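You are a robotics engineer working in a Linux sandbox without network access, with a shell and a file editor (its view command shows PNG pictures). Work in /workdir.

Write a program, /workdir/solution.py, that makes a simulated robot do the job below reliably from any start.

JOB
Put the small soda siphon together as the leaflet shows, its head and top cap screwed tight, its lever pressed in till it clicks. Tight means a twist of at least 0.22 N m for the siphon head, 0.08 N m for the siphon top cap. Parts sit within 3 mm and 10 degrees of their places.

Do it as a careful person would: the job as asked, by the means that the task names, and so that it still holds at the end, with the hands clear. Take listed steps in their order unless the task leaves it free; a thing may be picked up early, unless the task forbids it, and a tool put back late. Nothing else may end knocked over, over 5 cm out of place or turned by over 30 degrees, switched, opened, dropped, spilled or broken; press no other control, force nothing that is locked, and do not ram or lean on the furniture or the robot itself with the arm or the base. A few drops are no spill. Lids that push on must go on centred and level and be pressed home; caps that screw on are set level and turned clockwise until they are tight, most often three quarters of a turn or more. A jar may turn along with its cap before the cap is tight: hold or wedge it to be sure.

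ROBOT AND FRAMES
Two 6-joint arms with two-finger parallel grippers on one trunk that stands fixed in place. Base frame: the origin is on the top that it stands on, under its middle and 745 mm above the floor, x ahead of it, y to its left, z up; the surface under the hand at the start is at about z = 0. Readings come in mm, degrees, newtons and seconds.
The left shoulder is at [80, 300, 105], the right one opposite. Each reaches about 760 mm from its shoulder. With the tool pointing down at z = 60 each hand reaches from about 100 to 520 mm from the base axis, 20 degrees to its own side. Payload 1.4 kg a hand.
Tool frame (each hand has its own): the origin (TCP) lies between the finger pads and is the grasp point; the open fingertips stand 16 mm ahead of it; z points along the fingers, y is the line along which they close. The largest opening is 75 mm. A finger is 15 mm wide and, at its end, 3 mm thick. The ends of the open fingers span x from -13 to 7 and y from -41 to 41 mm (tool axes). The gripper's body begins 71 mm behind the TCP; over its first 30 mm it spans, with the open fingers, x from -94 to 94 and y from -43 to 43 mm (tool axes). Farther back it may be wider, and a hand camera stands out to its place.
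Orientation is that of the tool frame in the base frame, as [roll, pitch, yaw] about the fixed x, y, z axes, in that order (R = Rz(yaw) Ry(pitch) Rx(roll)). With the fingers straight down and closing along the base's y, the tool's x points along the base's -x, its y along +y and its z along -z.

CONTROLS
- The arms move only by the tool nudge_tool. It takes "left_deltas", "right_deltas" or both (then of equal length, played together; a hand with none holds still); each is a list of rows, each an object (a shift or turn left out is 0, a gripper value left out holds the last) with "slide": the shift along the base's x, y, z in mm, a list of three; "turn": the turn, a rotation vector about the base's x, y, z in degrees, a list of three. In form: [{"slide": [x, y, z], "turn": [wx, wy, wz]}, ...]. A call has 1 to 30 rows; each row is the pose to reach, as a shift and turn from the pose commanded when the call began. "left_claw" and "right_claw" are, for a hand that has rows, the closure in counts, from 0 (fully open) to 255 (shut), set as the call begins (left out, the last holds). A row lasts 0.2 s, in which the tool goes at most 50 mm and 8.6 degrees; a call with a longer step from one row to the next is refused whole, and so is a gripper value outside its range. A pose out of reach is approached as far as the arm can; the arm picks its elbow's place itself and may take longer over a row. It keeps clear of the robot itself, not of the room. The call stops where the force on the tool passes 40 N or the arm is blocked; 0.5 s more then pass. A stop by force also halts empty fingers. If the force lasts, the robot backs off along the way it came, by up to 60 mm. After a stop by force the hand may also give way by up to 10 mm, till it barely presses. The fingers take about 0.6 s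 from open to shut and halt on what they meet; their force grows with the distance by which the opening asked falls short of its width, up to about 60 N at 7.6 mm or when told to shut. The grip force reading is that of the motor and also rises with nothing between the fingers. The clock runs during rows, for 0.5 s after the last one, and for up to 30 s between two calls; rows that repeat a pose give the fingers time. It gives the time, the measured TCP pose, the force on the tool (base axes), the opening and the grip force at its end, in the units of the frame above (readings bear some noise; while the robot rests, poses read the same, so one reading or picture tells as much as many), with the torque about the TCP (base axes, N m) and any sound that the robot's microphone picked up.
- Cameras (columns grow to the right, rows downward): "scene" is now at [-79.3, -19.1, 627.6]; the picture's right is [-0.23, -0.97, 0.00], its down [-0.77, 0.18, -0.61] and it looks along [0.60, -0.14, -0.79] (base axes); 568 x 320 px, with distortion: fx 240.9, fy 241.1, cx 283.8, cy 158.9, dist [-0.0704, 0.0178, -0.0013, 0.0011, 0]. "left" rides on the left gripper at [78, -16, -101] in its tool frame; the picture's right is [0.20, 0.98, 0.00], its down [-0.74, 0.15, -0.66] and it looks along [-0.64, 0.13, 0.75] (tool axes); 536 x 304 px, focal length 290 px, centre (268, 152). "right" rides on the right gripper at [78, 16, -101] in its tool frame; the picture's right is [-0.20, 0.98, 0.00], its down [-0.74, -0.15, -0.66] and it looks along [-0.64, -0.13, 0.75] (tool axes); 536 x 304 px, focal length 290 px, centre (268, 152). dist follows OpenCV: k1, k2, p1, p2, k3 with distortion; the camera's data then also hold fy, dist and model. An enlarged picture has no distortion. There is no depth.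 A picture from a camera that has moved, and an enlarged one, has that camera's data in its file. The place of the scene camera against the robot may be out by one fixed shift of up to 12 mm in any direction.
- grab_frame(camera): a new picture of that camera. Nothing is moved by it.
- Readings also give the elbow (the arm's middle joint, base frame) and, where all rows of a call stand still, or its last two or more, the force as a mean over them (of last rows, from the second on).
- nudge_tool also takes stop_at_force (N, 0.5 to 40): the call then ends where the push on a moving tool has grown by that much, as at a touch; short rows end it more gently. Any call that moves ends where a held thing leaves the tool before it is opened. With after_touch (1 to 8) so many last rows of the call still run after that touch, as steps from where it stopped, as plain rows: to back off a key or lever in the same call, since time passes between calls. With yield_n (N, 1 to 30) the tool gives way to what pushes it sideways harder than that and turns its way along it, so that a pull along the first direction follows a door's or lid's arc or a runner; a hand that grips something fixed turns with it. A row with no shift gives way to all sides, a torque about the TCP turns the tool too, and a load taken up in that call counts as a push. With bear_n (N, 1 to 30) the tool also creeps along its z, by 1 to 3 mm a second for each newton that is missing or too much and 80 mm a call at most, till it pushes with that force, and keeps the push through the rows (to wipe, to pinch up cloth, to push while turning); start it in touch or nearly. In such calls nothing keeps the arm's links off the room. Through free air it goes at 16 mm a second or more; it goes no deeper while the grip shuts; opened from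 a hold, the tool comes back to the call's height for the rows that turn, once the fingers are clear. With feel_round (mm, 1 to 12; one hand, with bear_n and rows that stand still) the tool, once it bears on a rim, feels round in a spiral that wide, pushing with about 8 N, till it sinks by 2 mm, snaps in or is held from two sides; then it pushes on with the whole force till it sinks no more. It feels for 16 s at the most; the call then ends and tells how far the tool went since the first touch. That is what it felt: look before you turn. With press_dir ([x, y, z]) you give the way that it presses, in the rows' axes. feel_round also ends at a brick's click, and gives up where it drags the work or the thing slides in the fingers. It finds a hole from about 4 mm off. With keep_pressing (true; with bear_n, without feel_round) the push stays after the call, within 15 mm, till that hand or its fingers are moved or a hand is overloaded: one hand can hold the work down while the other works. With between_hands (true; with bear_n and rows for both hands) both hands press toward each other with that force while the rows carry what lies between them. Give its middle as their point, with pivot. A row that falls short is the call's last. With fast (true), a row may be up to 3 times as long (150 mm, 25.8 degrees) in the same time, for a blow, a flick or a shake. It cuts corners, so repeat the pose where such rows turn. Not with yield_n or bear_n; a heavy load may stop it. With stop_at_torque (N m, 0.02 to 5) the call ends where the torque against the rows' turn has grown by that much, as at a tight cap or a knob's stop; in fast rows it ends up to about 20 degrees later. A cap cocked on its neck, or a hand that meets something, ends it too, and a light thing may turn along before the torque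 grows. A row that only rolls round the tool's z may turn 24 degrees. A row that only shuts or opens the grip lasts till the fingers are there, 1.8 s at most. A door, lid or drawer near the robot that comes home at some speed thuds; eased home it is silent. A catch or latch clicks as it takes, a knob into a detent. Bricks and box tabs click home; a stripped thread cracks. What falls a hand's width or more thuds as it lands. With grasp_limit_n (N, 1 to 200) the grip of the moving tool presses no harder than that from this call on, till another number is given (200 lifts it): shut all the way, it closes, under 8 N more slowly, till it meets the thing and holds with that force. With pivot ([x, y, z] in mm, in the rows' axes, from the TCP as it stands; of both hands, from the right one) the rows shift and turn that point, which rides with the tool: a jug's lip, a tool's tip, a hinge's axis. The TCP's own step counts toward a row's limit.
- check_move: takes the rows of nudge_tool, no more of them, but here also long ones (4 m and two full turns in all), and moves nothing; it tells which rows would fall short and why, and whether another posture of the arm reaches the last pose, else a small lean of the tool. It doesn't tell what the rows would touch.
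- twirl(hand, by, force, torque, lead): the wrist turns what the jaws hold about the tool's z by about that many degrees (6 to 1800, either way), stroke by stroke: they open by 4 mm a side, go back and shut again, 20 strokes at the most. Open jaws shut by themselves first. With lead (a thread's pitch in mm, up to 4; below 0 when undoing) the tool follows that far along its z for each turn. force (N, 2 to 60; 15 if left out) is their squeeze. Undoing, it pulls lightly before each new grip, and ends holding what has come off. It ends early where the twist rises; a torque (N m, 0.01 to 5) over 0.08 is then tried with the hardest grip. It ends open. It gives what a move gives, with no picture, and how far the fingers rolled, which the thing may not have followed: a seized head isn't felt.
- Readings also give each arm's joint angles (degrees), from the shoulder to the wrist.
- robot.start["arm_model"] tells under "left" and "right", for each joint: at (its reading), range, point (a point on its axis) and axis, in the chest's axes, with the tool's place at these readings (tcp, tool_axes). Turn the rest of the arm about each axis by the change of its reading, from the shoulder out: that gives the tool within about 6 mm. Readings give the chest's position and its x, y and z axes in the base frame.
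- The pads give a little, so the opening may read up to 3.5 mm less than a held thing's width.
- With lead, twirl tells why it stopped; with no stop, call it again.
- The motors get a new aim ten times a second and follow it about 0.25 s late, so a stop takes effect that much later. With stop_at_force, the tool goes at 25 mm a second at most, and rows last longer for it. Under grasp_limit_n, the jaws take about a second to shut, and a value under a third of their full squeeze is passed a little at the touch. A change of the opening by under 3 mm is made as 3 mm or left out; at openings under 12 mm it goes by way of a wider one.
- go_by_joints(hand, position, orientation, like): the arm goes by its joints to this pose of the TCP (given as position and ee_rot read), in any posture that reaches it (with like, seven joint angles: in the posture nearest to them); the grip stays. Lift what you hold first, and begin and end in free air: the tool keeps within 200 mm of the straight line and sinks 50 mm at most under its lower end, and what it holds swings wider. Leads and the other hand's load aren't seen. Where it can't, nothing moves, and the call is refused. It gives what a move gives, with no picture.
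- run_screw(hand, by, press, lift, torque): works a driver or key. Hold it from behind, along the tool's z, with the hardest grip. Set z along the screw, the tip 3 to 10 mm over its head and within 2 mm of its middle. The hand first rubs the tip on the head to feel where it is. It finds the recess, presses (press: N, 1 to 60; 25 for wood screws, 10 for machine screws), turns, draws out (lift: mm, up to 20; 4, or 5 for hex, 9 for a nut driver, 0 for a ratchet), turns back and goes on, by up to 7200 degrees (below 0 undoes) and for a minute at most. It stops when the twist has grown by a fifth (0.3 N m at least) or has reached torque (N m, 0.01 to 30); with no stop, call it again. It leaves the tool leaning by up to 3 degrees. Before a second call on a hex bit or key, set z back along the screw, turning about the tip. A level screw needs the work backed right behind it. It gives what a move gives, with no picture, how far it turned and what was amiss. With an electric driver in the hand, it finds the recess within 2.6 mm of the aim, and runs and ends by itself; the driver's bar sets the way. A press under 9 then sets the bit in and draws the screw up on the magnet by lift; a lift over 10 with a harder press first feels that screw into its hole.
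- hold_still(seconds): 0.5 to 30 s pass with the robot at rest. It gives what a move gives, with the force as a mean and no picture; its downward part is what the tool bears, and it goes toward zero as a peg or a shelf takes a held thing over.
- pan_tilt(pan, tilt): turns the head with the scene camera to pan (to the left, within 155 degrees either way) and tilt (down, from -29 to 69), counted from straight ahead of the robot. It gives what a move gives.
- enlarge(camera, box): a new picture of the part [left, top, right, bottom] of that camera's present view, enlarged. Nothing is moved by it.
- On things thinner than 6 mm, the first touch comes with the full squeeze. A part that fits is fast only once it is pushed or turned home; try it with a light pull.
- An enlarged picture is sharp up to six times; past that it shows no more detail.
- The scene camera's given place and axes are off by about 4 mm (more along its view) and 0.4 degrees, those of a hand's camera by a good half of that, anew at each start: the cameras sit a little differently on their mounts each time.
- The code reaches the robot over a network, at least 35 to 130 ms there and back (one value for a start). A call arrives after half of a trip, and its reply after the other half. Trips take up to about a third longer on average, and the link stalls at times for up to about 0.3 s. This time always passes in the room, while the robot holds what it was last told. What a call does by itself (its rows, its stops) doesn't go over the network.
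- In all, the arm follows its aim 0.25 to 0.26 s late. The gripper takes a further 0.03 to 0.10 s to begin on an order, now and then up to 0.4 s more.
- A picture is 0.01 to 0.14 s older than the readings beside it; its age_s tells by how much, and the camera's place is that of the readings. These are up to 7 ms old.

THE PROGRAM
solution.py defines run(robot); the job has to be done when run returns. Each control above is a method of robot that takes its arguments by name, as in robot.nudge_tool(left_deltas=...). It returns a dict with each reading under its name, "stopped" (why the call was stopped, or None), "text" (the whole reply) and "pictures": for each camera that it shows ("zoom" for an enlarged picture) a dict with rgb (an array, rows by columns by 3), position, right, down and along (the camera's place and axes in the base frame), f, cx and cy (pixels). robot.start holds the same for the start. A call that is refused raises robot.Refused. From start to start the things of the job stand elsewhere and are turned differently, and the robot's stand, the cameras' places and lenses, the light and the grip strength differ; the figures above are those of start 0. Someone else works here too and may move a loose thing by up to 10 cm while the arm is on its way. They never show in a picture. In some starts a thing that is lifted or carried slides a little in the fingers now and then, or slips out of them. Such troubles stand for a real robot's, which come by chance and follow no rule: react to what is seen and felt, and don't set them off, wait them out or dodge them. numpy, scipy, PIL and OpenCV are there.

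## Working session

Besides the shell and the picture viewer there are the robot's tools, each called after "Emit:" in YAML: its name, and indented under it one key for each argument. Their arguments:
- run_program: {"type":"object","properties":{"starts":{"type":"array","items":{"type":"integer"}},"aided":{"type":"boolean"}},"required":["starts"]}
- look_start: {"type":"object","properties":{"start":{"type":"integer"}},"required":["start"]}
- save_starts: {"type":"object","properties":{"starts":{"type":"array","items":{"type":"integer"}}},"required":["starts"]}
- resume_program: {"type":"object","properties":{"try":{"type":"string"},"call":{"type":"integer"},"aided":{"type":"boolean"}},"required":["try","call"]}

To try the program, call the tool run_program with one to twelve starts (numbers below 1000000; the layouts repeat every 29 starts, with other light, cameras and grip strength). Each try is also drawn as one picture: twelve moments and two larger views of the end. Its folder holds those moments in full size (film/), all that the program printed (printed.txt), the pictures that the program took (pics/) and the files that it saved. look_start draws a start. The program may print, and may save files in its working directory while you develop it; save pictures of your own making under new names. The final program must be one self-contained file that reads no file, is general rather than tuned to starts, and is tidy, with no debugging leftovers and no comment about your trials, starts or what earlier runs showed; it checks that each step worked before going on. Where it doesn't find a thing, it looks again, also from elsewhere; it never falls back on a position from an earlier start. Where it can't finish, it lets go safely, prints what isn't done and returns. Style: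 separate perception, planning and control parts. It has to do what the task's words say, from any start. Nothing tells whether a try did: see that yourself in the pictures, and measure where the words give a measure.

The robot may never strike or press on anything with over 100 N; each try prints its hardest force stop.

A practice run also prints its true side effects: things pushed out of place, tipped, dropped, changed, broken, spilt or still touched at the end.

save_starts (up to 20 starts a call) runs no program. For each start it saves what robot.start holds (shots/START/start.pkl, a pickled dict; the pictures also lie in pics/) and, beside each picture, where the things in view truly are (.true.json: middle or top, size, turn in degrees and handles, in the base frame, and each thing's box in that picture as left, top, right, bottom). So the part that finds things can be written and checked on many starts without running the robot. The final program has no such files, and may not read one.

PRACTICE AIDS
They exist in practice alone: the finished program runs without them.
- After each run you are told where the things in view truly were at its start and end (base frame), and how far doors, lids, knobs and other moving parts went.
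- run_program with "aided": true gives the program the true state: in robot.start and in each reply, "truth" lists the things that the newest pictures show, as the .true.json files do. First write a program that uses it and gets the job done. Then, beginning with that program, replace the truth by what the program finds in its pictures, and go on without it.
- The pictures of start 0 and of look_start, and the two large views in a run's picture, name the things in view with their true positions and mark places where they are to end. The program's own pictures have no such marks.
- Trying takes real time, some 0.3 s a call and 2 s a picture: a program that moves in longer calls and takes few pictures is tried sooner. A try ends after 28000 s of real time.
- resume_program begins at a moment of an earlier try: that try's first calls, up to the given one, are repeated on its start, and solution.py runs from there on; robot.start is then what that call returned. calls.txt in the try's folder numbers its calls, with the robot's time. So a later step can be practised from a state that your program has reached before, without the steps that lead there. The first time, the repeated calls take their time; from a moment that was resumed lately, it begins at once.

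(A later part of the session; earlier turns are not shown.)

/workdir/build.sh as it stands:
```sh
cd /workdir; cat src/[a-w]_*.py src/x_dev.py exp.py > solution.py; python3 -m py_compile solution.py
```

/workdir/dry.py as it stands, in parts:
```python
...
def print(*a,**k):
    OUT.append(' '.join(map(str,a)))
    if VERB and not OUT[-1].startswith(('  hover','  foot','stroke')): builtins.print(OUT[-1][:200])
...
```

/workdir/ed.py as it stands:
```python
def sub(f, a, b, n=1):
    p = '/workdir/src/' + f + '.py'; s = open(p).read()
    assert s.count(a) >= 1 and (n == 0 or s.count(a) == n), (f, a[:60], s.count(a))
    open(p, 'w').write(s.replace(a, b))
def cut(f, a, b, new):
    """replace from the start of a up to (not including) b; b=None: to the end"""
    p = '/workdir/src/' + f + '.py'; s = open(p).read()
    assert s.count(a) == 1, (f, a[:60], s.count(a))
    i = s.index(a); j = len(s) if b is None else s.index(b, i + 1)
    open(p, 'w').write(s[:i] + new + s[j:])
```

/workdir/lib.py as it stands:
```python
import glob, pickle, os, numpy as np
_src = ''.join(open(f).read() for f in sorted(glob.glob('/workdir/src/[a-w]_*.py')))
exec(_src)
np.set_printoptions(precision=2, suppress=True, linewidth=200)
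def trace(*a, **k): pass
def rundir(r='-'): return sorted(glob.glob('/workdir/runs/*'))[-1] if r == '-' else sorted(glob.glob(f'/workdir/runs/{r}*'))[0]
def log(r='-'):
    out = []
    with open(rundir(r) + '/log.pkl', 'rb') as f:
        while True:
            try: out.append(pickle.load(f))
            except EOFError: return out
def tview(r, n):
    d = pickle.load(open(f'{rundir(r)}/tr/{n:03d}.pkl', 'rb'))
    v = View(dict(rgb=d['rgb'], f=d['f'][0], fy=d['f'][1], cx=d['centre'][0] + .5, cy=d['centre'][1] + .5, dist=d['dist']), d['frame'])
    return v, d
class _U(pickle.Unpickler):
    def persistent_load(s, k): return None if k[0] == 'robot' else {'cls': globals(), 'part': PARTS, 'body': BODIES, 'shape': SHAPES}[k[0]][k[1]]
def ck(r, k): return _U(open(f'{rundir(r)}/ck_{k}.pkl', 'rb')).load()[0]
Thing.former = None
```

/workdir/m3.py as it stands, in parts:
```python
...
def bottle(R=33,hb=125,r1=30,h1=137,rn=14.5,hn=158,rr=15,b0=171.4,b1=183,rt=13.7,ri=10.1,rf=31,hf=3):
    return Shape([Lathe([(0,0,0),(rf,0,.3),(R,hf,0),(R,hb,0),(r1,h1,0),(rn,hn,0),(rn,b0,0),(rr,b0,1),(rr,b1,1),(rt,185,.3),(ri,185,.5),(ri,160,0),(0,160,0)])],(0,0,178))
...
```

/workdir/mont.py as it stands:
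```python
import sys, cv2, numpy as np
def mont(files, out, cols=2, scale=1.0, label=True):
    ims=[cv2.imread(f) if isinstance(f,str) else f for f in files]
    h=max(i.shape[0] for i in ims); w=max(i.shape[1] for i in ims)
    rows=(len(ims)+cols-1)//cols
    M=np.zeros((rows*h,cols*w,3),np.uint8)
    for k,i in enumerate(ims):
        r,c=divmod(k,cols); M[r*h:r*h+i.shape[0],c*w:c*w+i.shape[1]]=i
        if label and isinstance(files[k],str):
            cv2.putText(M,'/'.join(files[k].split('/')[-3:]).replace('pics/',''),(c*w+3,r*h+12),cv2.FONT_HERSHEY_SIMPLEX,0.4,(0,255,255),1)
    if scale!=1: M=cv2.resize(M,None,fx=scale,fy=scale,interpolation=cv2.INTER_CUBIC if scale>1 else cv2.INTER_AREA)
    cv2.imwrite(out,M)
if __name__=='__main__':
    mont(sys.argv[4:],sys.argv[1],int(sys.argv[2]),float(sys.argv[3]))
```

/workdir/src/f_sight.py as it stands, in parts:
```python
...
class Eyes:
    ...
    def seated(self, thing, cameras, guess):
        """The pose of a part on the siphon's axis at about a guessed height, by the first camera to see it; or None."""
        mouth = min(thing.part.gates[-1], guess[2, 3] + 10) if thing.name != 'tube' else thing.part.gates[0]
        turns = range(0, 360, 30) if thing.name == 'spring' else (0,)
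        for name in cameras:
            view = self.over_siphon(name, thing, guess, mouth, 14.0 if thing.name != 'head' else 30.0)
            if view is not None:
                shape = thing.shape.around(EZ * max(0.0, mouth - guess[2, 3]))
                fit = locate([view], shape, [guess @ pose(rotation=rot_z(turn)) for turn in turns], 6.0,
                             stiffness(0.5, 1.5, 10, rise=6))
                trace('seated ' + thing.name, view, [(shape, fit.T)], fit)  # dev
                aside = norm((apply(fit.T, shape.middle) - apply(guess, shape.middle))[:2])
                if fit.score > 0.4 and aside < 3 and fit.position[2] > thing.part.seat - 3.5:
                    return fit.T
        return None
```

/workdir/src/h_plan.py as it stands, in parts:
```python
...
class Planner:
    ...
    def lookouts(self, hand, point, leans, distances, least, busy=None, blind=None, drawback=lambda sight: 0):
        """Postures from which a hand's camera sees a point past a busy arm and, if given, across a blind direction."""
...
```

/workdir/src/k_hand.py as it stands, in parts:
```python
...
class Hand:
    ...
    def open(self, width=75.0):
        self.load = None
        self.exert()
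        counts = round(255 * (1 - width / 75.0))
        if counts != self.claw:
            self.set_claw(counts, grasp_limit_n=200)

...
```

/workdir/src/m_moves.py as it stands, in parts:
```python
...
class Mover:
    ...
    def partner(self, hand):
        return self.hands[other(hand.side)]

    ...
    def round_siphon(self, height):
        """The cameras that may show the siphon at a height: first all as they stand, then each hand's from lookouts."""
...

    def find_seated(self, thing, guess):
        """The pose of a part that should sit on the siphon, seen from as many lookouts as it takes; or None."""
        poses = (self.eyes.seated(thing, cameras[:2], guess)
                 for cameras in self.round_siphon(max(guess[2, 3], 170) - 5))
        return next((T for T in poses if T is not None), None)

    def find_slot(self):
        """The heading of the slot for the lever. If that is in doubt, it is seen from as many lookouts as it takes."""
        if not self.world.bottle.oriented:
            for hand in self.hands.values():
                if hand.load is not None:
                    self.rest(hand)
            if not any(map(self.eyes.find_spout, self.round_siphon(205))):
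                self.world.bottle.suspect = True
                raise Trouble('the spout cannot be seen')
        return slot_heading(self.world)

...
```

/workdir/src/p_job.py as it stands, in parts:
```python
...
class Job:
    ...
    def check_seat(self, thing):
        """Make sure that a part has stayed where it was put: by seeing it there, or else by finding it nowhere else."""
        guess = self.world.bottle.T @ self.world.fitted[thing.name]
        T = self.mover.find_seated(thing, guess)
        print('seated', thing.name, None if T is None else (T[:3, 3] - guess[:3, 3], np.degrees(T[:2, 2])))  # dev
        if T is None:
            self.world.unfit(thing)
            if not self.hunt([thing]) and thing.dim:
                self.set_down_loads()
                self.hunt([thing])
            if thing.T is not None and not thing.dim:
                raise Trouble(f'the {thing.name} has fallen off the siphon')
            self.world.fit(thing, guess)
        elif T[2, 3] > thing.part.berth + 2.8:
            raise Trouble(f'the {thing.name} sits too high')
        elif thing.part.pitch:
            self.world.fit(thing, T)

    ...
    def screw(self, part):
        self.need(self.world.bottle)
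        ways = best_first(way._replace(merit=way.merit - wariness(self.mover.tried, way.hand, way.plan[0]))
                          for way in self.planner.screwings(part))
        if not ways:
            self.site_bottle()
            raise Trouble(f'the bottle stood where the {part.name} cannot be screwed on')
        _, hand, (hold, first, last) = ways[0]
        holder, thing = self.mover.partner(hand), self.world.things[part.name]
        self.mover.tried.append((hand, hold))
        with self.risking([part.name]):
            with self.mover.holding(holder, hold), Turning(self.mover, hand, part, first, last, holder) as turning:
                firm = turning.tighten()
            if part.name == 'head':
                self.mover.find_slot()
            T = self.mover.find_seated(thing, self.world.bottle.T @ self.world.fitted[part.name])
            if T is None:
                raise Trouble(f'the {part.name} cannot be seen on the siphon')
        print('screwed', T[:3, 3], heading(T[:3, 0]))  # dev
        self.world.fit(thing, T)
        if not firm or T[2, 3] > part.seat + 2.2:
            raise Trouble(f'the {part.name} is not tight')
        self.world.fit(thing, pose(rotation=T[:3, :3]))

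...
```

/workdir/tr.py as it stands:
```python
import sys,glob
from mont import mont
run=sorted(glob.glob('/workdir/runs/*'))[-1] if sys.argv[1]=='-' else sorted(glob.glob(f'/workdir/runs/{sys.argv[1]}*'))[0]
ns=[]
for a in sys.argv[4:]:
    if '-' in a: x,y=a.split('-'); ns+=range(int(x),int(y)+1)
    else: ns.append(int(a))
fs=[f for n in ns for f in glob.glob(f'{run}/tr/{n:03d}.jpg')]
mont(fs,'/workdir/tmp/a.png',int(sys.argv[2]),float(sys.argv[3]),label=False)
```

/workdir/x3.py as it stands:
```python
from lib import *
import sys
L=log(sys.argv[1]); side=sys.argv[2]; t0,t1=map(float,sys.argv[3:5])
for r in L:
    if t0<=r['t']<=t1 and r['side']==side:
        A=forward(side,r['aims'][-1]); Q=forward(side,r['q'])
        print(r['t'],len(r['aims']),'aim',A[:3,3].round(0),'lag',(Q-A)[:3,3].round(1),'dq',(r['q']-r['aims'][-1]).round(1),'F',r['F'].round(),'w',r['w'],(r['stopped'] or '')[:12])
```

Emit:
run_program:
  starts: [208,209,210,211,212,213,214,215,216,217,218,219]

```text
start 208: the program ran to its end; ended at 1119 s after 817 calls; force stops 0; side effects: none; picture: runs/093_start208/film.png
truly, at the start (base frame, mm): small siphon bottle middle [169.0, 5.0, 93.0], turned -61.0 degrees; neck seal middle [322.0, 168.0, 6.0], turned 125.0 degrees; dip tube middle [414.0, 214.0, 100.0], turned -134.0 degrees; valve plunger middle [486.0, 60.0, 19.0], turned 80.0 degrees; valve spring middle [336.0, 62.0, 8.0], turned -166.0 degrees; siphon head middle [530.0, 236.0, 13.0], turned 139.0 degrees; siphon top cap middle [156.0, -136.0, 14.0], turned -74.0 degrees; tube stand middle [414.0, 214.0, 25.0], turned -134.0 degrees; bicarbonate box middle [166.0, -477.0, 85.0], turned -145.0 degrees; siphon leaflet middle [740.0, 160.0, 133.0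], turned -130.0 degrees
truly, at the end (base frame, mm): small siphon bottle middle [384.0, -65.0, 93.0], turned 126.0 degrees; siphon head middle [398.0, -52.0, 202.0], turned -138.0 degrees; siphon lever middle [364.0, -83.0, 225.0], turned -138.0 degrees; siphon top cap middle [384.0, -65.0, 238.0], turned -160.0 degrees
The siphon is put together.

start 209: the program ran to its end; ended at 1181 s after 819 calls; force stops 0; side effects: none; picture: runs/093_start209/film.png
truly, at the start (base frame, mm): small siphon bottle middle [151.0, -130.0, 93.0], turned -81.0 degrees; neck seal middle [411.0, -178.0, 6.0], turned -106.0 degrees; dip tube middle [599.0, 18.0, 100.0], turned -166.0 degrees; valve plunger middle [236.0, 26.0, 19.0], turned 125.0 degrees; siphon head middle [393.0, 83.0, 15.0], turned -18.0 degrees; siphon lever middle [308.0, -4.0, 7.0], turned 167.0 degrees; siphon top cap middle [348.0, -144.0, 14.0], turned 90.0 degrees; siphon leaflet middle [727.0, -274.0, 133.0], turned 179.0 degrees; tube stand middle [599.0, 18.0, 25.0], turned -166.0 degrees
truly, at the end (base frame, mm): small siphon bottle middle [262.0, 99.0, 93.0], turned 65.0 degrees; dip tube middle [262.0, 100.0, 113.0], turned -77.0 degrees; siphon head middle [277.0, 87.0, 202.0], turned 141.0 degrees; siphon lever middle [241.0, 116.0, 225.0], turned 141.0 degrees; siphon top cap middle [262.0, 99.0, 238.0], turned 122.0 degrees
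The siphon is put together.

start 210: the program ran to its end; ended at 1095 s after 731 calls; force stops 0; side effects: none; picture: runs/093_start210/film.png
truly, at the start (base frame, mm): small siphon bottle middle [246.0, 1.0, 93.0], turned -82.0 degrees; neck seal middle [450.0, 348.0, 6.0], turned 110.0 degrees; dip tube middle [382.0, 203.0, 100.0], turned -102.0 degrees; valve plunger middle [185.0, 119.0, 19.0], turned 19.0 degrees; valve spring middle [224.0, -98.0, 8.0], turned -52.0 degrees; siphon head middle [240.0, 308.0, 13.0], turned 0.0 degrees; siphon lever middle [33.0, -181.0, 7.0], turned -145.0 degrees; siphon top cap middle [282.0, 130.0, 14.0], turned 159.0 degrees; tube stand middle [382.0, 203.0, 25.0], turned -102.0 degrees; siphon leaflet middle [655.0, 146.0, 133.0], turned -136.0 degrees; bicarbonate box middle [95.0, -477.0, 85.0], turned -145.0 degrees
truly, at the end (base frame, mm): small siphon bottle middle [242.0, -3.0, 93.0], turned -82.0 degrees; siphon head middle [225.0, -13.0, 202.0], turned 30.0 degrees; siphon lever middle [265.0, 10.0, 225.0], turned 30.0 degrees; siphon top cap middle [242.0, -3.0, 238.0], turned 130.0 degrees
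Trouble: the spring is not where it was
The siphon is put together.

start 211: the program ran to its end; ended at 1118 s after 758 calls; force stops 0; side effects: none; picture: runs/093_start211/film.png
truly, at the start (base frame, mm): small siphon bottle middle [295.0, 97.0, 93.0], turned 96.0 degrees; neck seal middle [389.0, 161.0, 6.0], turned -148.0 degrees; dip tube middle [480.0, 331.0, 100.0], turned -122.0 degrees; valve plunger middle [202.0, 11.0, 19.0], turned 123.0 degrees; valve spring middle [435.0, 96.0, 8.0], turned -92.0 degrees; siphon lever middle [293.0, 222.0, 7.0], turned 125.0 degrees; siphon top cap middle [190.0, -95.0, 14.0], turned 103.0 degrees; tube stand middle [480.0, 331.0, 25.0], turned -122.0 degrees; bicarbonate box middle [166.0, -407.0, 85.0], turned -145.0 degrees; siphon leaflet middle [746.0, 254.0, 133.0], turned -140.0 degrees
truly, at the end (base frame, mm): small siphon bottle middle [292.0, 96.0, 93.0], turned -135.0 degrees; dip tube middle [292.0, 96.0, 113.0], turned -38.0 degrees; siphon head middle [306.0, 83.0, 202.0], turned 138.0 degrees; siphon lever middle [272.0, 113.0, 225.0], turned 138.0 degrees; siphon top cap middle [292.0, 96.0, 238.0], turned 130.0 degrees
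Trouble: the left hand is held back
The siphon is put together.

start 212: the program ran to its end; ended at 1304 s after 894 calls; force stops 0; side effects: none; picture: runs/093_start212/film.png
truly, at the start (base frame, mm): small siphon bottle middle [394.0, -171.0, 93.0], turned 25.0 degrees; neck seal middle [308.0, 256.0, 6.0], turned -13.0 degrees; dip tube middle [400.0, 276.0, 100.0], turned -121.0 degrees; valve plunger middle [209.0, 181.0, 19.0], turned 4.0 degrees; valve spring middle [379.0, -24.0, 8.0], turned -121.0 degrees; siphon head middle [357.0, 441.0, 13.0], turned -47.0 degrees; siphon lever middle [299.0, -68.0, 7.0], turned 11.0 degrees; siphon top cap middle [402.0, 71.0, 14.0], turned 75.0 degrees; tube stand middle [400.0, 276.0, 25.0], turned -121.0 degrees; siphon leaflet middle [611.0, 387.0, 133.0], turned -85.0 degrees; bicarbonate box middle [655.0, -470.0, 85.0], turned -100.0 degrees
truly, at the end (base frame, mm): small siphon bottle middle [314.0, 14.0, 93.0], turned -5.0 degrees; valve spring middle [315.0, 15.0, 231.0], turned 102.0 degrees; siphon head middle [312.0, -5.0, 202.0], turned 85.0 degrees; siphon lever middle [317.0, 40.0, 225.0], turned 85.0 degrees; siphon top cap middle [314.0, 14.0, 238.0], turned 76.0 degrees
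Trouble: the spring is not where it was
The siphon is put together.

start 213: the program ran to its end; ended at 1033 s after 735 calls; force stops 0; side effects: none; picture: runs/093_start213/film.png
truly, at the start (base frame, mm): small siphon bottle middle [130.0, -74.0, 93.0], turned -75.0 degrees; neck seal middle [157.0, 166.0, 6.0], turned 84.0 degrees; dip tube middle [335.0, 155.0, 100.0], turned -76.0 degrees; valve plunger middle [185.0, -246.0, 19.0], turned 142.0 degrees; valve spring middle [385.0, -234.0, 8.0], turned 156.0 degrees; siphon head middle [241.0, 282.0, 13.0], turned 96.0 degrees; siphon lever middle [252.0, -229.0, 7.0], turned 139.0 degrees; siphon top cap middle [432.0, 24.0, 14.0], turned -142.0 degrees; tube stand middle [335.0, 154.0, 25.0], turned -76.0 degrees; siphon leaflet middle [521.0, 444.0, 133.0], turned -86.0 degrees; bicarbonate box middle [555.0, -470.0, 85.0], turned -100.0 degrees
truly, at the end (base frame, mm): small siphon bottle middle [305.0, 2.0, 93.0], turned 118.0 degrees; siphon head middle [317.0, 17.0, 202.0], turned -128.0 degrees; siphon lever middle [289.0, -19.0, 225.0], turned -128.0 degrees; siphon top cap middle [305.0, 2.0, 238.0], turned -165.0 degrees
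The siphon is put together.

start 214: the program ran to its end; ended at 1197 s after 803 calls; force stops 0; side effects: none; picture: runs/093_start214/film.png
truly, at the start (base frame, mm): small siphon bottle middle [452.0, 345.0, 93.0], turned -132.0 degrees; neck seal middle [284.0, 91.0, 6.0], turned -60.0 degrees; dip tube middle [419.0, 220.0, 100.0], turned -134.0 degrees; valve plunger middle [172.0, -33.0, 19.0], turned -84.0 degrees; valve spring middle [74.0, 88.0, 8.0], turned -76.0 degrees; siphon head middle [339.0, -9.0, 13.0], turned -18.0 degrees; siphon lever middle [177.0, 72.0, 7.0], turned 139.0 degrees; siphon top cap middle [46.0, 150.0, 14.0], turned 135.0 degrees; tube stand middle [419.0, 220.0, 25.0], turned -134.0 degrees; siphon leaflet middle [684.0, 248.0, 133.0], turned -135.0 degrees
truly, at the end (base frame, mm): small siphon bottle middle [242.0, 0.0, 93.0], turned -75.0 degrees; siphon head middle [253.0, -16.0, 202.0], turned 126.0 degrees; siphon lever middle [226.0, 21.0, 225.0], turned 126.0 degrees; siphon top cap middle [242.0, 0.0, 238.0], turned 76.0 degrees
The siphon is put together.

start 215: the program ran to its end; ended at 1167 s after 833 calls; force stops 0; side effects: none; picture: runs/093_start215/film.png
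truly, at the start (base frame, mm): small siphon bottle middle [280.0, 384.0, 93.0], turned 123.0 degrees; neck seal middle [376.0, 67.0, 6.0], turned 14.0 degrees; dip tube middle [537.0, 310.0, 100.0], turned -121.0 degrees; valve plunger middle [282.0, 219.0, 19.0], turned 159.0 degrees; siphon head middle [607.0, 422.0, 13.0], turned -70.0 degrees; siphon lever middle [273.0, 68.0, 7.0], turned -103.0 degrees; siphon top cap middle [234.0, -116.0, 14.0], turned 80.0 degrees; bicarbonate box middle [166.0, -407.0, 85.0], turned -145.0 degrees
truly, at the end (base frame, mm): small siphon bottle middle [335.0, -34.0, 93.0], turned -46.0 degrees; valve plunger middle [334.0, -33.0, 224.0], turned 52.0 degrees; valve spring middle [334.0, -34.0, 231.0], turned 158.0 degrees; siphon head middle [323.0, -18.0, 202.0], turned -53.0 degrees; siphon lever middle [351.0, -55.0, 225.0], turned -52.0 degrees; siphon top cap middle [335.0, -34.0, 238.0], turned 102.0 degrees
Trouble: the lever is not where it was
The siphon is put together.

start 216: the program ran to its end; ended at 1095 s after 769 calls; force stops 0; side effects: none; picture: runs/093_start216/film.png
truly, at the start (base frame, mm): small siphon bottle middle [365.0, -246.0, 93.0], turned -51.0 degrees; neck seal middle [491.0, 67.0, 6.0], turned 74.0 degrees; dip tube middle [364.0, 227.0, 100.0], turned -57.0 degrees; valve plunger middle [404.0, 90.0, 19.0], turned -30.0 degrees; valve spring middle [226.0, 236.0, 8.0], turned -55.0 degrees; siphon head middle [275.0, 354.0, 13.0], turned 107.0 degrees; siphon lever middle [501.0, -61.0, 7.0], turned 110.0 degrees; siphon top cap middle [238.0, 44.0, 14.0], turned 61.0 degrees; tube stand middle [364.0, 227.0, 25.0], turned -57.0 degrees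; siphon leaflet middle [576.0, 434.0, 133.0], turned -95.0 degrees; bicarbonate box middle [655.0, -470.0, 85.0], turned -100.0 degrees
truly, at the end (base frame, mm): small siphon bottle middle [356.0, -51.0, 93.0], turned 72.0 degrees; siphon head middle [370.0, -65.0, 202.0], turned 136.0 degrees; siphon lever middle [337.0, -33.0, 225.0], turned 135.0 degrees; siphon top cap middle [356.0, -51.0, 238.0], turned 44.0 degrees
The siphon is put together.

start 217: the program ran to its end; ended at 1106 s after 783 calls; force stops 0; side effects: none; picture: runs/093_start217/film.png
truly, at the start (base frame, mm): small siphon bottle middle [417.0, 292.0, 93.0], turned -160.0 degrees; neck seal middle [333.0, 125.0, 6.0], turned -100.0 degrees; dip tube middle [493.0, 188.0, 100.0], turned -133.0 degrees; valve plunger middle [181.0, 175.0, 19.0], turned 179.0 degrees; valve spring middle [86.0, 134.0, 8.0], turned 27.0 degrees; siphon head middle [214.0, 116.0, 13.0], turned -120.0 degrees; siphon lever middle [238.0, -293.0, 7.0], turned -36.0 degrees; siphon top cap middle [267.0, 14.0, 14.0], turned 83.0 degrees; tube stand middle [492.0, 188.0, 25.0], turned -133.0 degrees; bicarbonate box middle [131.0, -513.0, 85.0], turned -145.0 degrees; siphon leaflet middle [717.0, 110.0, 133.0], turned -134.0 degrees
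truly, at the end (base frame, mm): small siphon bottle middle [387.0, -40.0, 93.0], turned 54.0 degrees; siphon head middle [371.0, -51.0, 202.0], turned 34.0 degrees; siphon lever middle [408.0, -25.0, 225.0], turned 35.0 degrees; siphon top cap middle [387.0, -40.0, 238.0], turned 65.0 degrees
Trouble: the cap sits too high
Trouble: the cap sits too high
Trouble: the cap sits too high
Trouble: the cap sits too high
The siphon is put together.

start 218: the program ran to its end; ended at 1056 s after 737 calls; force stops 0; side effects: none; picture: runs/093_start218/film.png
truly, at the start (base frame, mm): small siphon bottle middle [478.0, -17.0, 93.0], turned -20.0 degrees; neck seal middle [219.0, 100.0, 6.0], turned -179.0 degrees; dip tube middle [407.0, 160.0, 100.0], turned -113.0 degrees; valve plunger middle [174.0, -135.0, 19.0], turned 61.0 degrees; siphon head middle [132.0, 83.0, 15.0], turned 166.0 degrees; siphon lever middle [349.0, -91.0, 7.0], turned 28.0 degrees; siphon top cap middle [517.0, -291.0, 14.0], turned -64.0 degrees; tube stand middle [407.0, 160.0, 25.0], turned -113.0 degrees; siphon leaflet middle [599.0, 345.0, 133.0], turned -90.0 degrees; bicarbonate box middle [655.0, -570.0, 85.0], turned -100.0 degrees
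truly, at the end (base frame, mm): small siphon bottle middle [316.0, 23.0, 93.0], turned -93.0 degrees; siphon head middle [308.0, 5.0, 202.0], turned 67.0 degrees; siphon lever middle [326.0, 47.0, 225.0], turned 67.0 degrees; siphon top cap middle [316.0, 23.0, 238.0], turned -17.0 degrees
The siphon is put together.

start 219: the program ran to its end; ended at 1134 s after 792 calls; force stops 0; side effects: none; picture: runs/093_start219/film.png
truly, at the start (base frame, mm): small siphon bottle middle [323.0, 197.0, 93.0], turned -128.0 degrees; neck seal middle [272.0, 43.0, 6.0], turned 24.0 degrees; dip tube middle [498.0, 232.0, 100.0], turned -124.0 degrees; valve plunger middle [134.0, -66.0, 19.0], turned -100.0 degrees; valve spring middle [205.0, -34.0, 8.0], turned -68.0 degrees; siphon head middle [387.0, 112.0, 13.0], turned -23.0 degrees; siphon lever middle [330.0, -3.0, 7.0], turned -93.0 degrees; siphon top cap middle [175.0, 212.0, 14.0], turned -61.0 degrees; tube stand middle [498.0, 231.0, 25.0], turned -124.0 degrees; bicarbonate box middle [202.0, -442.0, 85.0], turned -145.0 degrees; siphon leaflet middle [757.0, 158.0, 133.0], turned -138.0 degrees
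truly, at the end (base frame, mm): small siphon bottle middle [279.0, -101.0, 93.0], turned 119.0 degrees; valve plunger middle [279.0, -101.0, 224.0], turned 108.0 degrees; valve spring middle [279.0, -101.0, 231.0], turned -78.0 degrees; siphon head middle [268.0, -85.0, 202.0], turned -54.0 degrees; siphon lever middle [294.0, -123.0, 225.0], turned -55.0 degrees; siphon top cap middle [279.0, -101.0, 238.0], turned -158.0 degrees; bicarbonate box middle [202.0, -442.0, 85.0], turned -145.0 degrees
The siphon is put together.
```

```bash
cd /workdir; awk '/STEP 9/{f=1} f' runs/093_start217/out.txt | head -75 | cut -c1-200; echo; grep -n -B12 -A6 "held back" runs/093_start211/out.txt | cut -c1-200
```

```text
===== STEP 9 put the cap in place: call 549 clock 756.5 real 729 cpu 88
  # 151 sight cap 0.85 n214 [266.48  14.18  -0.79] axis [-0.22  0.23]
approach cap right 50 merit 46 lean 38 [ 55.03   2.36 130.94   6.04  -7.28  -3.99]
  # 152 sight cap 0.74 n211 [265.06  15.36   0.03] axis [-0.13 -0.12]
  # 153 sight cap 0.70 n227 [264.63  15.43  -0.3 ] axis [-0.08  0.08]
at grasp t772.5 right p [262.23  10.87  26.03] lag [-0.14 -0.01  2.88] E [ 0.85  1.47 -2.23 -0.  ] F [-0.5 -0.6  0.3] M [-0.03 -0.04 -0.02] w 49.5 0.1 None {}
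lifted t777.0 right p [261.9    9.5   48.46] lag [-1.89 -0.58 -1.35] E [ 0.   -0.12  0.37  0.  ] F [2.  1.8 0.2] M [-0.12  0.11  0.04] w 32.8 16.0 None {}
  # 154 inspect cap 0.72 n185 [264.48  13.54  23.96] axis [0.06 0.21]
   in hand change [-0.15  0.01  0.1 ] [-0.93 -0.17 -1.23]
  gone []
  # 155 inspect cap 0.76 n191 [383.18 -40.08 258.39] axis [-0.37 -0.52]
   in hand change [ 0.07 -0.57 -0.05] [ 0.32  0.1  -0.69]
  # 156 sight bottle 0.72 n76 [386.05 -41.37  -0.35] axis [0.24 0.17]
  # 157 sight bottle 0.68 n82 [385.97 -43.11  -0.69] axis [0.07 0.29]
  hover 1 [ -0.25   0.01 250.19]
  # 158 siphon right 0.68 n203 [386.23 -42.2    0.34] axis [0.19 0.22]
  # 159 single 0.84 n103 [385.09 -41.05 249.82] axis [0.17 0.35]
  # 160 siphon left 0.60 n153 [386.95 -41.94  -0.03] axis [0.05 0.28]
  # 161 single 0.88 n94 [383.92 -39.29 250.13] axis [0.38 1.18]
   compare [-0.79  0.12 -0.49] [-0.31  0.31  0.01] [0.83 0.76]
  foot [ -1.04   0.14 249.71] bias [-0.68  0.23 -0.49]
  hover 0 [ -0.4    0.4  245.63]
  # 162 siphon right 0.69 n204 [385.33 -40.68   0.14] axis [0.19 0.28]
  # 163 single 0.83 n107 [386.43 -42.65 246.1 ] axis [-0.64 -0.28]
  # 164 siphon left 0.60 n166 [387.04 -41.74  -0.13] axis [0.03 0.26]
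  # 165 single 0.87 n96 [385.25 -40.38 246.32] axis [-0.16  0.47]
   compare [ 0.8  -1.79  0.23] [-0.06 -0.04  0.  ] [0.83 0.69]
  foot [  0.41  -1.39 245.86] bias [ 0.11 -1.54 -0.26]
  hover 0 [  0.32  -0.74 244.56]
  # 166 siphon right 0.69 n209 [385.15 -40.64   0.57] axis [0.19 0.24]
  # 167 single 0.79 n113 [386.53 -41.9  244.39] axis [-0.48 -0.25]
  # 168 siphon left 0.63 n166 [387.06 -41.57  -0.16] axis [0.05 0.22]
  # 169 single 0.90 n99 [385.53 -39.91 244.56] axis [-0.01  0.54]
   compare [ 0.23  0.13 -0.43] [ 0.04 -0.05 -0.01] [0.78 0.71]
  foot [  0.54  -0.61 244.12] bias [ 0.32 -1.42 -0.69]
  hover 1 [  0.3   -0.37 246.12]
descend 238 foot [ -0.27  -0.93 238.2 ] t806.4 right p [382.44 -43.52 263.04] lag [-0.85 -0.12 -1.46] E [ 0.09  0.1   0.32 -0.04] F [1.7 0.8 1.7] M [0.   0.01 0.04] w 32.8 15.5 None {}
descend 235.5 foot [ -0.15  -0.78 235.99] t807.4 right p [382.52 -43.4  260.82] lag [-0.65 -0.15 -1.16] E [ 0.08  0.09  0.24 -0.04] F [-1.1 -0.2  0.6] M [0.03 0.06 0.  ] w 32.8 15.7 None {}
  hover 0 [  0.13  -0.69 233.79]
  # 170 siphon right 0.74 n113 [385.87 -41.29   0.28] axis [0.1  0.22]
  # 171 single 0.79 n132 [385.36 -41.56 234.71] axis [-0.97 -0.63]
  # 172 siphon left 0.74 n143 [386.21 -40.72  -0.06] axis [ 0.25 -0.02]
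  # 173 single 0.85 n114 [384.57 -38.91 234.73] axis [-0.37  0.89]
   compare [-0.3   0.81  0.21] [-0.11  0.09 -0.01] [0.75 0.64]
  foot [ -0.17   0.12 234.  ] bias [ 0.05 -0.57 -0.48]
  hover 0 [ -0.22  -0.53 235.13]
descend 228.5 foot [  0.21   0.3  228.69] t817.2 right p [383.13 -43.13 253.3 ] lag [-0.09  0.3   0.14] E [0.24 0.34 0.11 0.02] F [2.3 1.4 2.6] M [-0.15  0.01  0.  ] w 32.8 15.6 None {}
  # 174 siphon left 0.82 n43 [385.96 -41.52  -3.77] axis [0.3  0.23]
  # 175 seated cap 0.68 n165 [386.14 -41.21 232.52] axis [-0.03  0.34]
seated cap (array([-0.01, -0.06,  4.02]), array([-0.03,  0.34]))
Trouble: the cap sits too high
  gone []
  # 176 siphon left 0.83 n43 [385.23 -41.6   -3.78] axis [0.34 0.23]
  # 177 seated cap 0.68 n165 [386.16 -41.24 232.46] axis [-0.02  0.33]
seated cap (array([ 0.01, -0.09,  3.96]), array([-0.02,  0.33]))
Trouble: the cap sits too high
  gone []
  # 178 siphon left 0.84 n45 [385.19 -41.52  -3.74] axis [0.34 0.22]
  # 179 seated cap 0.68 n166 [386.18 -41.26 232.47] axis [-0.07  0.39]
seated cap (array([ 0.03, -0.1 ,  3.97]), array([-0.07,  0.39]))
Trouble: the cap sits too high
  gone []
  # 180 siphon left 0.83 n40 [385.22 -41.71  -3.71] axis [0.34 0.26]
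  # 181 seated cap 0.68 n165 [386.14 -41.27 232.45] axis [-0.05  0.41]
seated cap (array([-0.01, -0.11,  3.95]), array([-0.05,  0.41]))
Trouble: the cap sits too high
  gone []
  # 182 siphon left 0.81 n36 [385.45 -41.72  -3.7 ] axis [0.28 0.24]
  # 183 siphon right 0.79 n142 [385.96 -41.51  -0.15] axis [0.27 0.07]
  # 184 seated cap 0.75 n179 [386.3  -40.96 228.85] axis [0.03 0.3 ]
seated cap (array([0.15, 0.19, 0.35]), array([0.03, 0.3 ]))
===== STEP 10 screw the cap tight: call 621 clock 833.6 real 822 cpu 104
  # 185 sight bottle 0.70 n333 [386.99 -36.3   -1.21] axis [-0.34  0.3 ]
holding t843.9 left p [385.25 -27.52 105.54] lag [-0.04  0.27  0.  ] E [-0.09 -0.24 -0.05  0.04] F [ 0.7 -0.7 -0.3] M [-0.06  0.04  0.  ] w 65.5 38.3 None {}
  # 186 sight bottle 0.72 n167 [384.44 -40.38  -0.44] axis [0.35 0.15]

100-seated tube (array([ 0.94, -0.86, -2.52]), array([-0.38,  0.23]))
101-===== STEP 4 put the head in place: call 124 clock 161.3 real 218 cpu 35
102-  # 51 sight head 0.69 n319 [327.57 492.71  24.15] axis [-54.52 -10.89]
103-approach head left 24 merit 89 lean 24 [ 40.95  -2.76 132.07  30.88  10.36  28.81]
104-  # 52 sight head 0.65 n365 [327.65 493.75  24.92] axis [-54.51 -10.6 ]
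105-  # 53 sight head 0.64 n462 [328.6  492.48  24.55] axis [-54.59 -10.5 ]
106-at grasp t186.4 left p [278.28 482.72  19.91] lag [1.19 1.29 2.23] E [ 0.49  0.19 -1.65 -0.01] F [ 0.3 -0.5  0.3] M [ 0.09 -0.04  0.01] w 43.6 0.1 None {}
107-lifted t189.9 left p [277.1  483.48  42.56] lag [-0.94  0.1  -1.48] E [ 0.15 -0.03  1.52  0.01] F [ 3.7  3.4 -1. ] M [ 0.07 -0.08 -0.01] w 24.8 54.4 None {}
108-  # 54 inspect head 0.69 n294 [328.85 493.39  47.49] axis [-54.8  -10.66]
109-   in hand change [-0.47  0.62  0.04] [-1.64 -0.11 -0.56]
110-  # 55 inspect head 0.53 n295 [ 299.81 -204.98   51.08] axis [-10.93  54.97]
111-   in hand change [-0.27  1.86 -0.12] [0.28 0.03 1.25]
112:Trouble: the left hand is held back
113-  # 56 inspect head 0.66 n296 [ 301.74 -207.6    35.66] axis [-10.43  54.45]
114-   in hand change [ 6.55 -0.76 -1.31] [-0.    0.   -0.04]
115-  gone []
116-  gone []
117-  # 57 inspect head 0.70 n303 [295.29  94.73 215.71] axis [-0.3 -0.2]
118-   in hand change [ 0.42  0.17 -0.08] [ 0.03 -0.04 -0.09]
```

```bash
cd /workdir; python3 x3.py 093_start211 left 190 225; python3 tr.py 093_start217 3 0.8 172 174 175 182 183 184
```

```text
199.2 19 aim [505. 190. 413.] lag [-1.5  2.  -6.3] dq [ 0.1  0.1 -0.1  1.5 -0.3  0.2] F [1. 0. 1.] w 24.5 
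203.6 19 aim [ 301. -150.   48.] lag [-4.2  2.2  0. ] dq [-0.3 -0.4  0.6  0.4 -0.1 -0.3] F [ 0.  1. -1.] w 24.5 
205.8 4 aim [ 301. -150.   30.] lag [-1.9  0.4  0.2] dq [-0.3  0.4 -0.9  1.2 -0.3 -0.2] F [ 4. -7.  3.] w 24.5 
206.6 1 aim [ 302. -148.   27.] lag [-1.3 -1.1  2.4] dq [-0.3  0.1 -0.8  0.8 -0.2 -0.1] F [ 2. -6.  2.] w 24.5 
207.4 1 aim [ 302. -147.   26.] lag [-0.9 -2.   3.4] dq [-0.3 -0.4  0.  -0.2 -0.2 -0.1] F [-6. 11. -3.] w 24.5 
208.2 1 aim [ 302. -146.   24.] lag [-0.8 -3.2  4.7] dq [-0.3 -0.7  0.3 -0.7 -0.2 -0. ] F [-2.  3. -0.] w 24.5 
209.1 1 aim [ 301. -145.   23.] lag [-0.3 -4.4  7.1] dq [-0.3 -0.6 -0.3 -0.3  0.1  0.1] F [  4. -10.   2.] w 24.5 
210.0 1 aim [ 301. -144.   21.] lag [-0.6 -5.9  8.5] dq [-0.4 -0.3 -1.1  0.2  0.1  0.1] F [-7. 12. -1.] w 24.5 
211.2 3 aim [ 301. -152.   33.] lag [-0.8  1.6 -2.7] dq [0.  0.2 0.1 0.3 0.  0.1] F [ 1. -4.  0.] w 24.5 
212.0 1 aim [ 301. -153.   33.] lag [-1.4  2.  -3.5] dq [-0.1  0.4 -0.   0.5 -0.1 -0.1] F [-2.  2. -1.] w 24.5 
219.8 26 aim [304.  98. 270.] lag [-0.7 -1.6 -2.6] dq [-0.3  0.2 -0.4  0.9 -1.1  0.7] F [6. 4. 2.] w 24.5 
```

View /workdir/tmp/a.png

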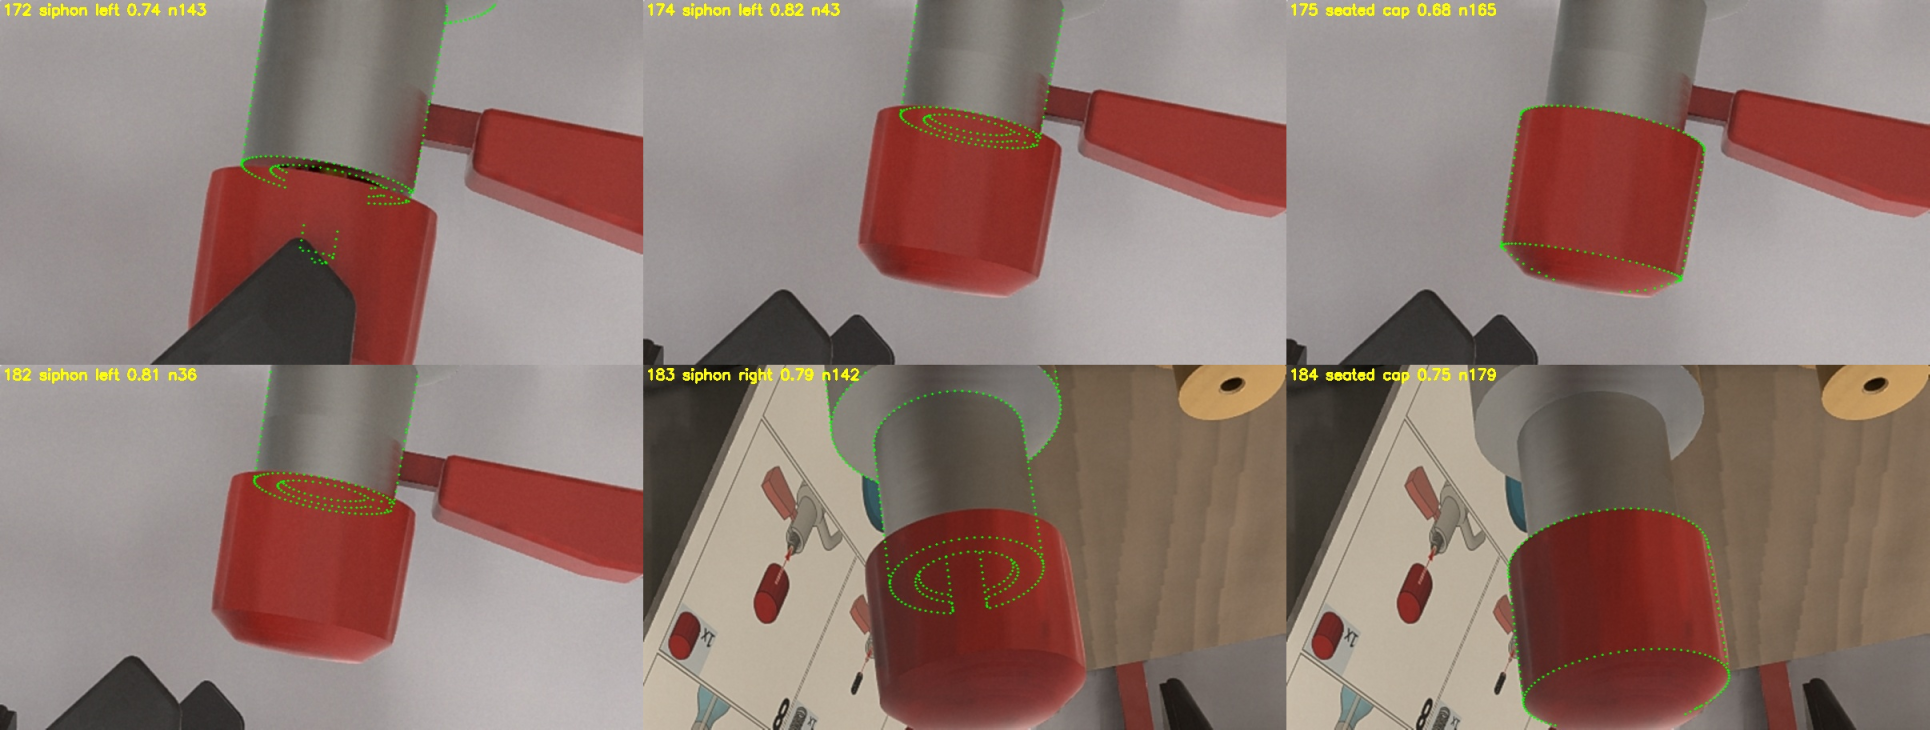

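```bash
cd /workdir; cat > e1.py <<'E'
from ed import *
cut('m_moves', "    def find_seated(self, thing, guess):", "    def find_slot(self):", '''    def find_seated(self, thing, guess, highest):
        """The pose of a part that should sit on the siphon, or None.
        While it is not seen, or seems to be over some height, it is looked at from further lookouts."""
        found = None
        for cameras in self.round_siphon(max(guess[2, 3], 170) - 5):
            T = self.eyes.seated(thing, cameras[:2], guess)
            if T is not None and T[2, 3] <= highest:
                return T
            found = found if T is None else T
        return found

''')
sub('p_job', """        guess = self.world.bottle.T @ self.world.fitted[thing.name]
        T = self.mover.find_seated(thing, guess)
""", """        guess, highest = self.world.bottle.T @ self.world.fitted[thing.name], thing.part.berth + 2.8
        T = self.mover.find_seated(thing, guess, highest)
""")
sub('p_job', "elif T[2, 3] > thing.part.berth + 2.8:", "elif T[2, 3] > highest:")
sub('p_job', "        holder, thing = self.mover.partner(hand), self.world.things[part.name]\n", "        holder, thing, highest = self.mover.partner(hand), self.world.things[part.name], part.seat + 2.2\n")
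sub('p_job', "self.world.bottle.T @ self.world.fitted[part.name])\n", "self.world.bottle.T @ self.world.fitted[part.name], highest)\n")
sub('p_job', "if not firm or T[2, 3] > part.seat + 2.2:", "if not firm or T[2, 3] > highest:")
sub('f_sight', "14.0 if thing.name != 'head' else 30.0)", "30.0 if thing.part.pitch else 14.0)")
E
python3 e1.py; sh build.sh; awk 'length>120 && !/# dev$/' src/[a-w]_*.py; grep -n "find_seated" src/*.py
python3 - <<'E'
import glob,re,collections,numpy as np
d=collections.defaultdict(list)
for f in sorted(glob.glob('/workdir/runs/0[89]*/out.txt')):
    for l in open(f):
        m=re.match(r'seated (\w+) \(array\(\[(.*?)\]',l)
        if m: d[m[1]].append((float(m[2].split(',')[2]),f[14:26]))
        m=re.match(r'screwed \[(.*?)\]',l)
        if m:
            z=float(m[1].split()[2]); d['screwed '+('cap' if z>200 else 'head')].append((round(z-(224 if z>200 else 172.5),2),f[14:26]))
        if l.startswith('seated') and 'None' in l: d['none '+l.split()[1]].append((0,f[14:26]))
for k,v in d.items():
    v.sort(); print(k,len(v),'median',v[len(v)//2][0],v[:3],v[-4:])
E
```

```text
src/m_moves.py:81:    def find_seated(self, thing, guess, highest):
src/p_job.py:225:        T = self.mover.find_seated(thing, guess, highest)
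src/p_job.py:311:            T = self.mover.find_seated(thing, self.world.bottle.T @ self.world.fitted[part.name], highest)
seal 104 median 0.33 [(-0.15, '080_start93/'), (-0.15, '081_start104'), (-0.13, '090_start180')] [(0.67, '089_start172'), (0.68, '085_start135'), (0.68, '089_start173'), (0.82, '090_start178')]
tube 103 median -0.25 [(-2.65, '080_start88/'), (-2.62, '084_start123'), (-2.58, '093_start214')] [(0.26, '090_start185'), (0.28, '081_start102'), (0.28, '090_start180'), (0.28, '090_start184')]
head 103 median 0.52 [(-1.24, '091_start189'), (-0.94, '092_start201'), (-0.77, '093_start210')] [(1.06, '082_start121'), (1.07, '092_start207'), (1.15, '093_start211'), (1.37, '082_start120')]
screwed head 103 median 0.2 [(-1.27, '081_start107'), (-1.26, '085_start141'), (-1.02, '092_start205')] [(1.06, '092_start204'), (1.17, '090_start183'), (1.18, '091_start192'), (1.39, '089_start174')]
plunger 105 median 0.42 [(-0.91, '090_start186'), (-0.22, '091_start192'), (-0.06, '085_start141')] [(1.09, '089_start174'), (1.25, '092_start203'), (1.58, '092_start204'), (1.66, '089_start175')]
lever 103 median 0.68 [(-0.34, '081_start104'), (-0.22, '082_start116'), (-0.11, '080_start95/')] [(2.05, '092_start202'), (2.08, '093_start211'), (2.14, '090_start185'), (2.17, '082_start115')]
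spring 103 median 0.36 [(-2.07, '093_start208'), (-2.02, '093_start213'), (-1.95, '081_start99/')] [(1.31, '080_start88/'), (1.43, '093_start209'), (1.55, '093_start214'), (1.57, '085_start137')]
cap 120 median 0.48 [(-0.4, '091_start195'), (-0.16, '091_start195'), (-0.08, '091_start195')] [(3.95, '093_start217'), (3.96, '093_start217'), (3.97, '093_start217'), (4.02, '093_start217')]
screwed cap 102 median 0.43 [(-0.65, '081_start103'), (-0.28, '085_start144'), (-0.13, '085_start138')] [(0.8, '092_start191'), (0.9, '082_start116'), (1.05, '084_start123'), (1.15, '080_start90/')]
```

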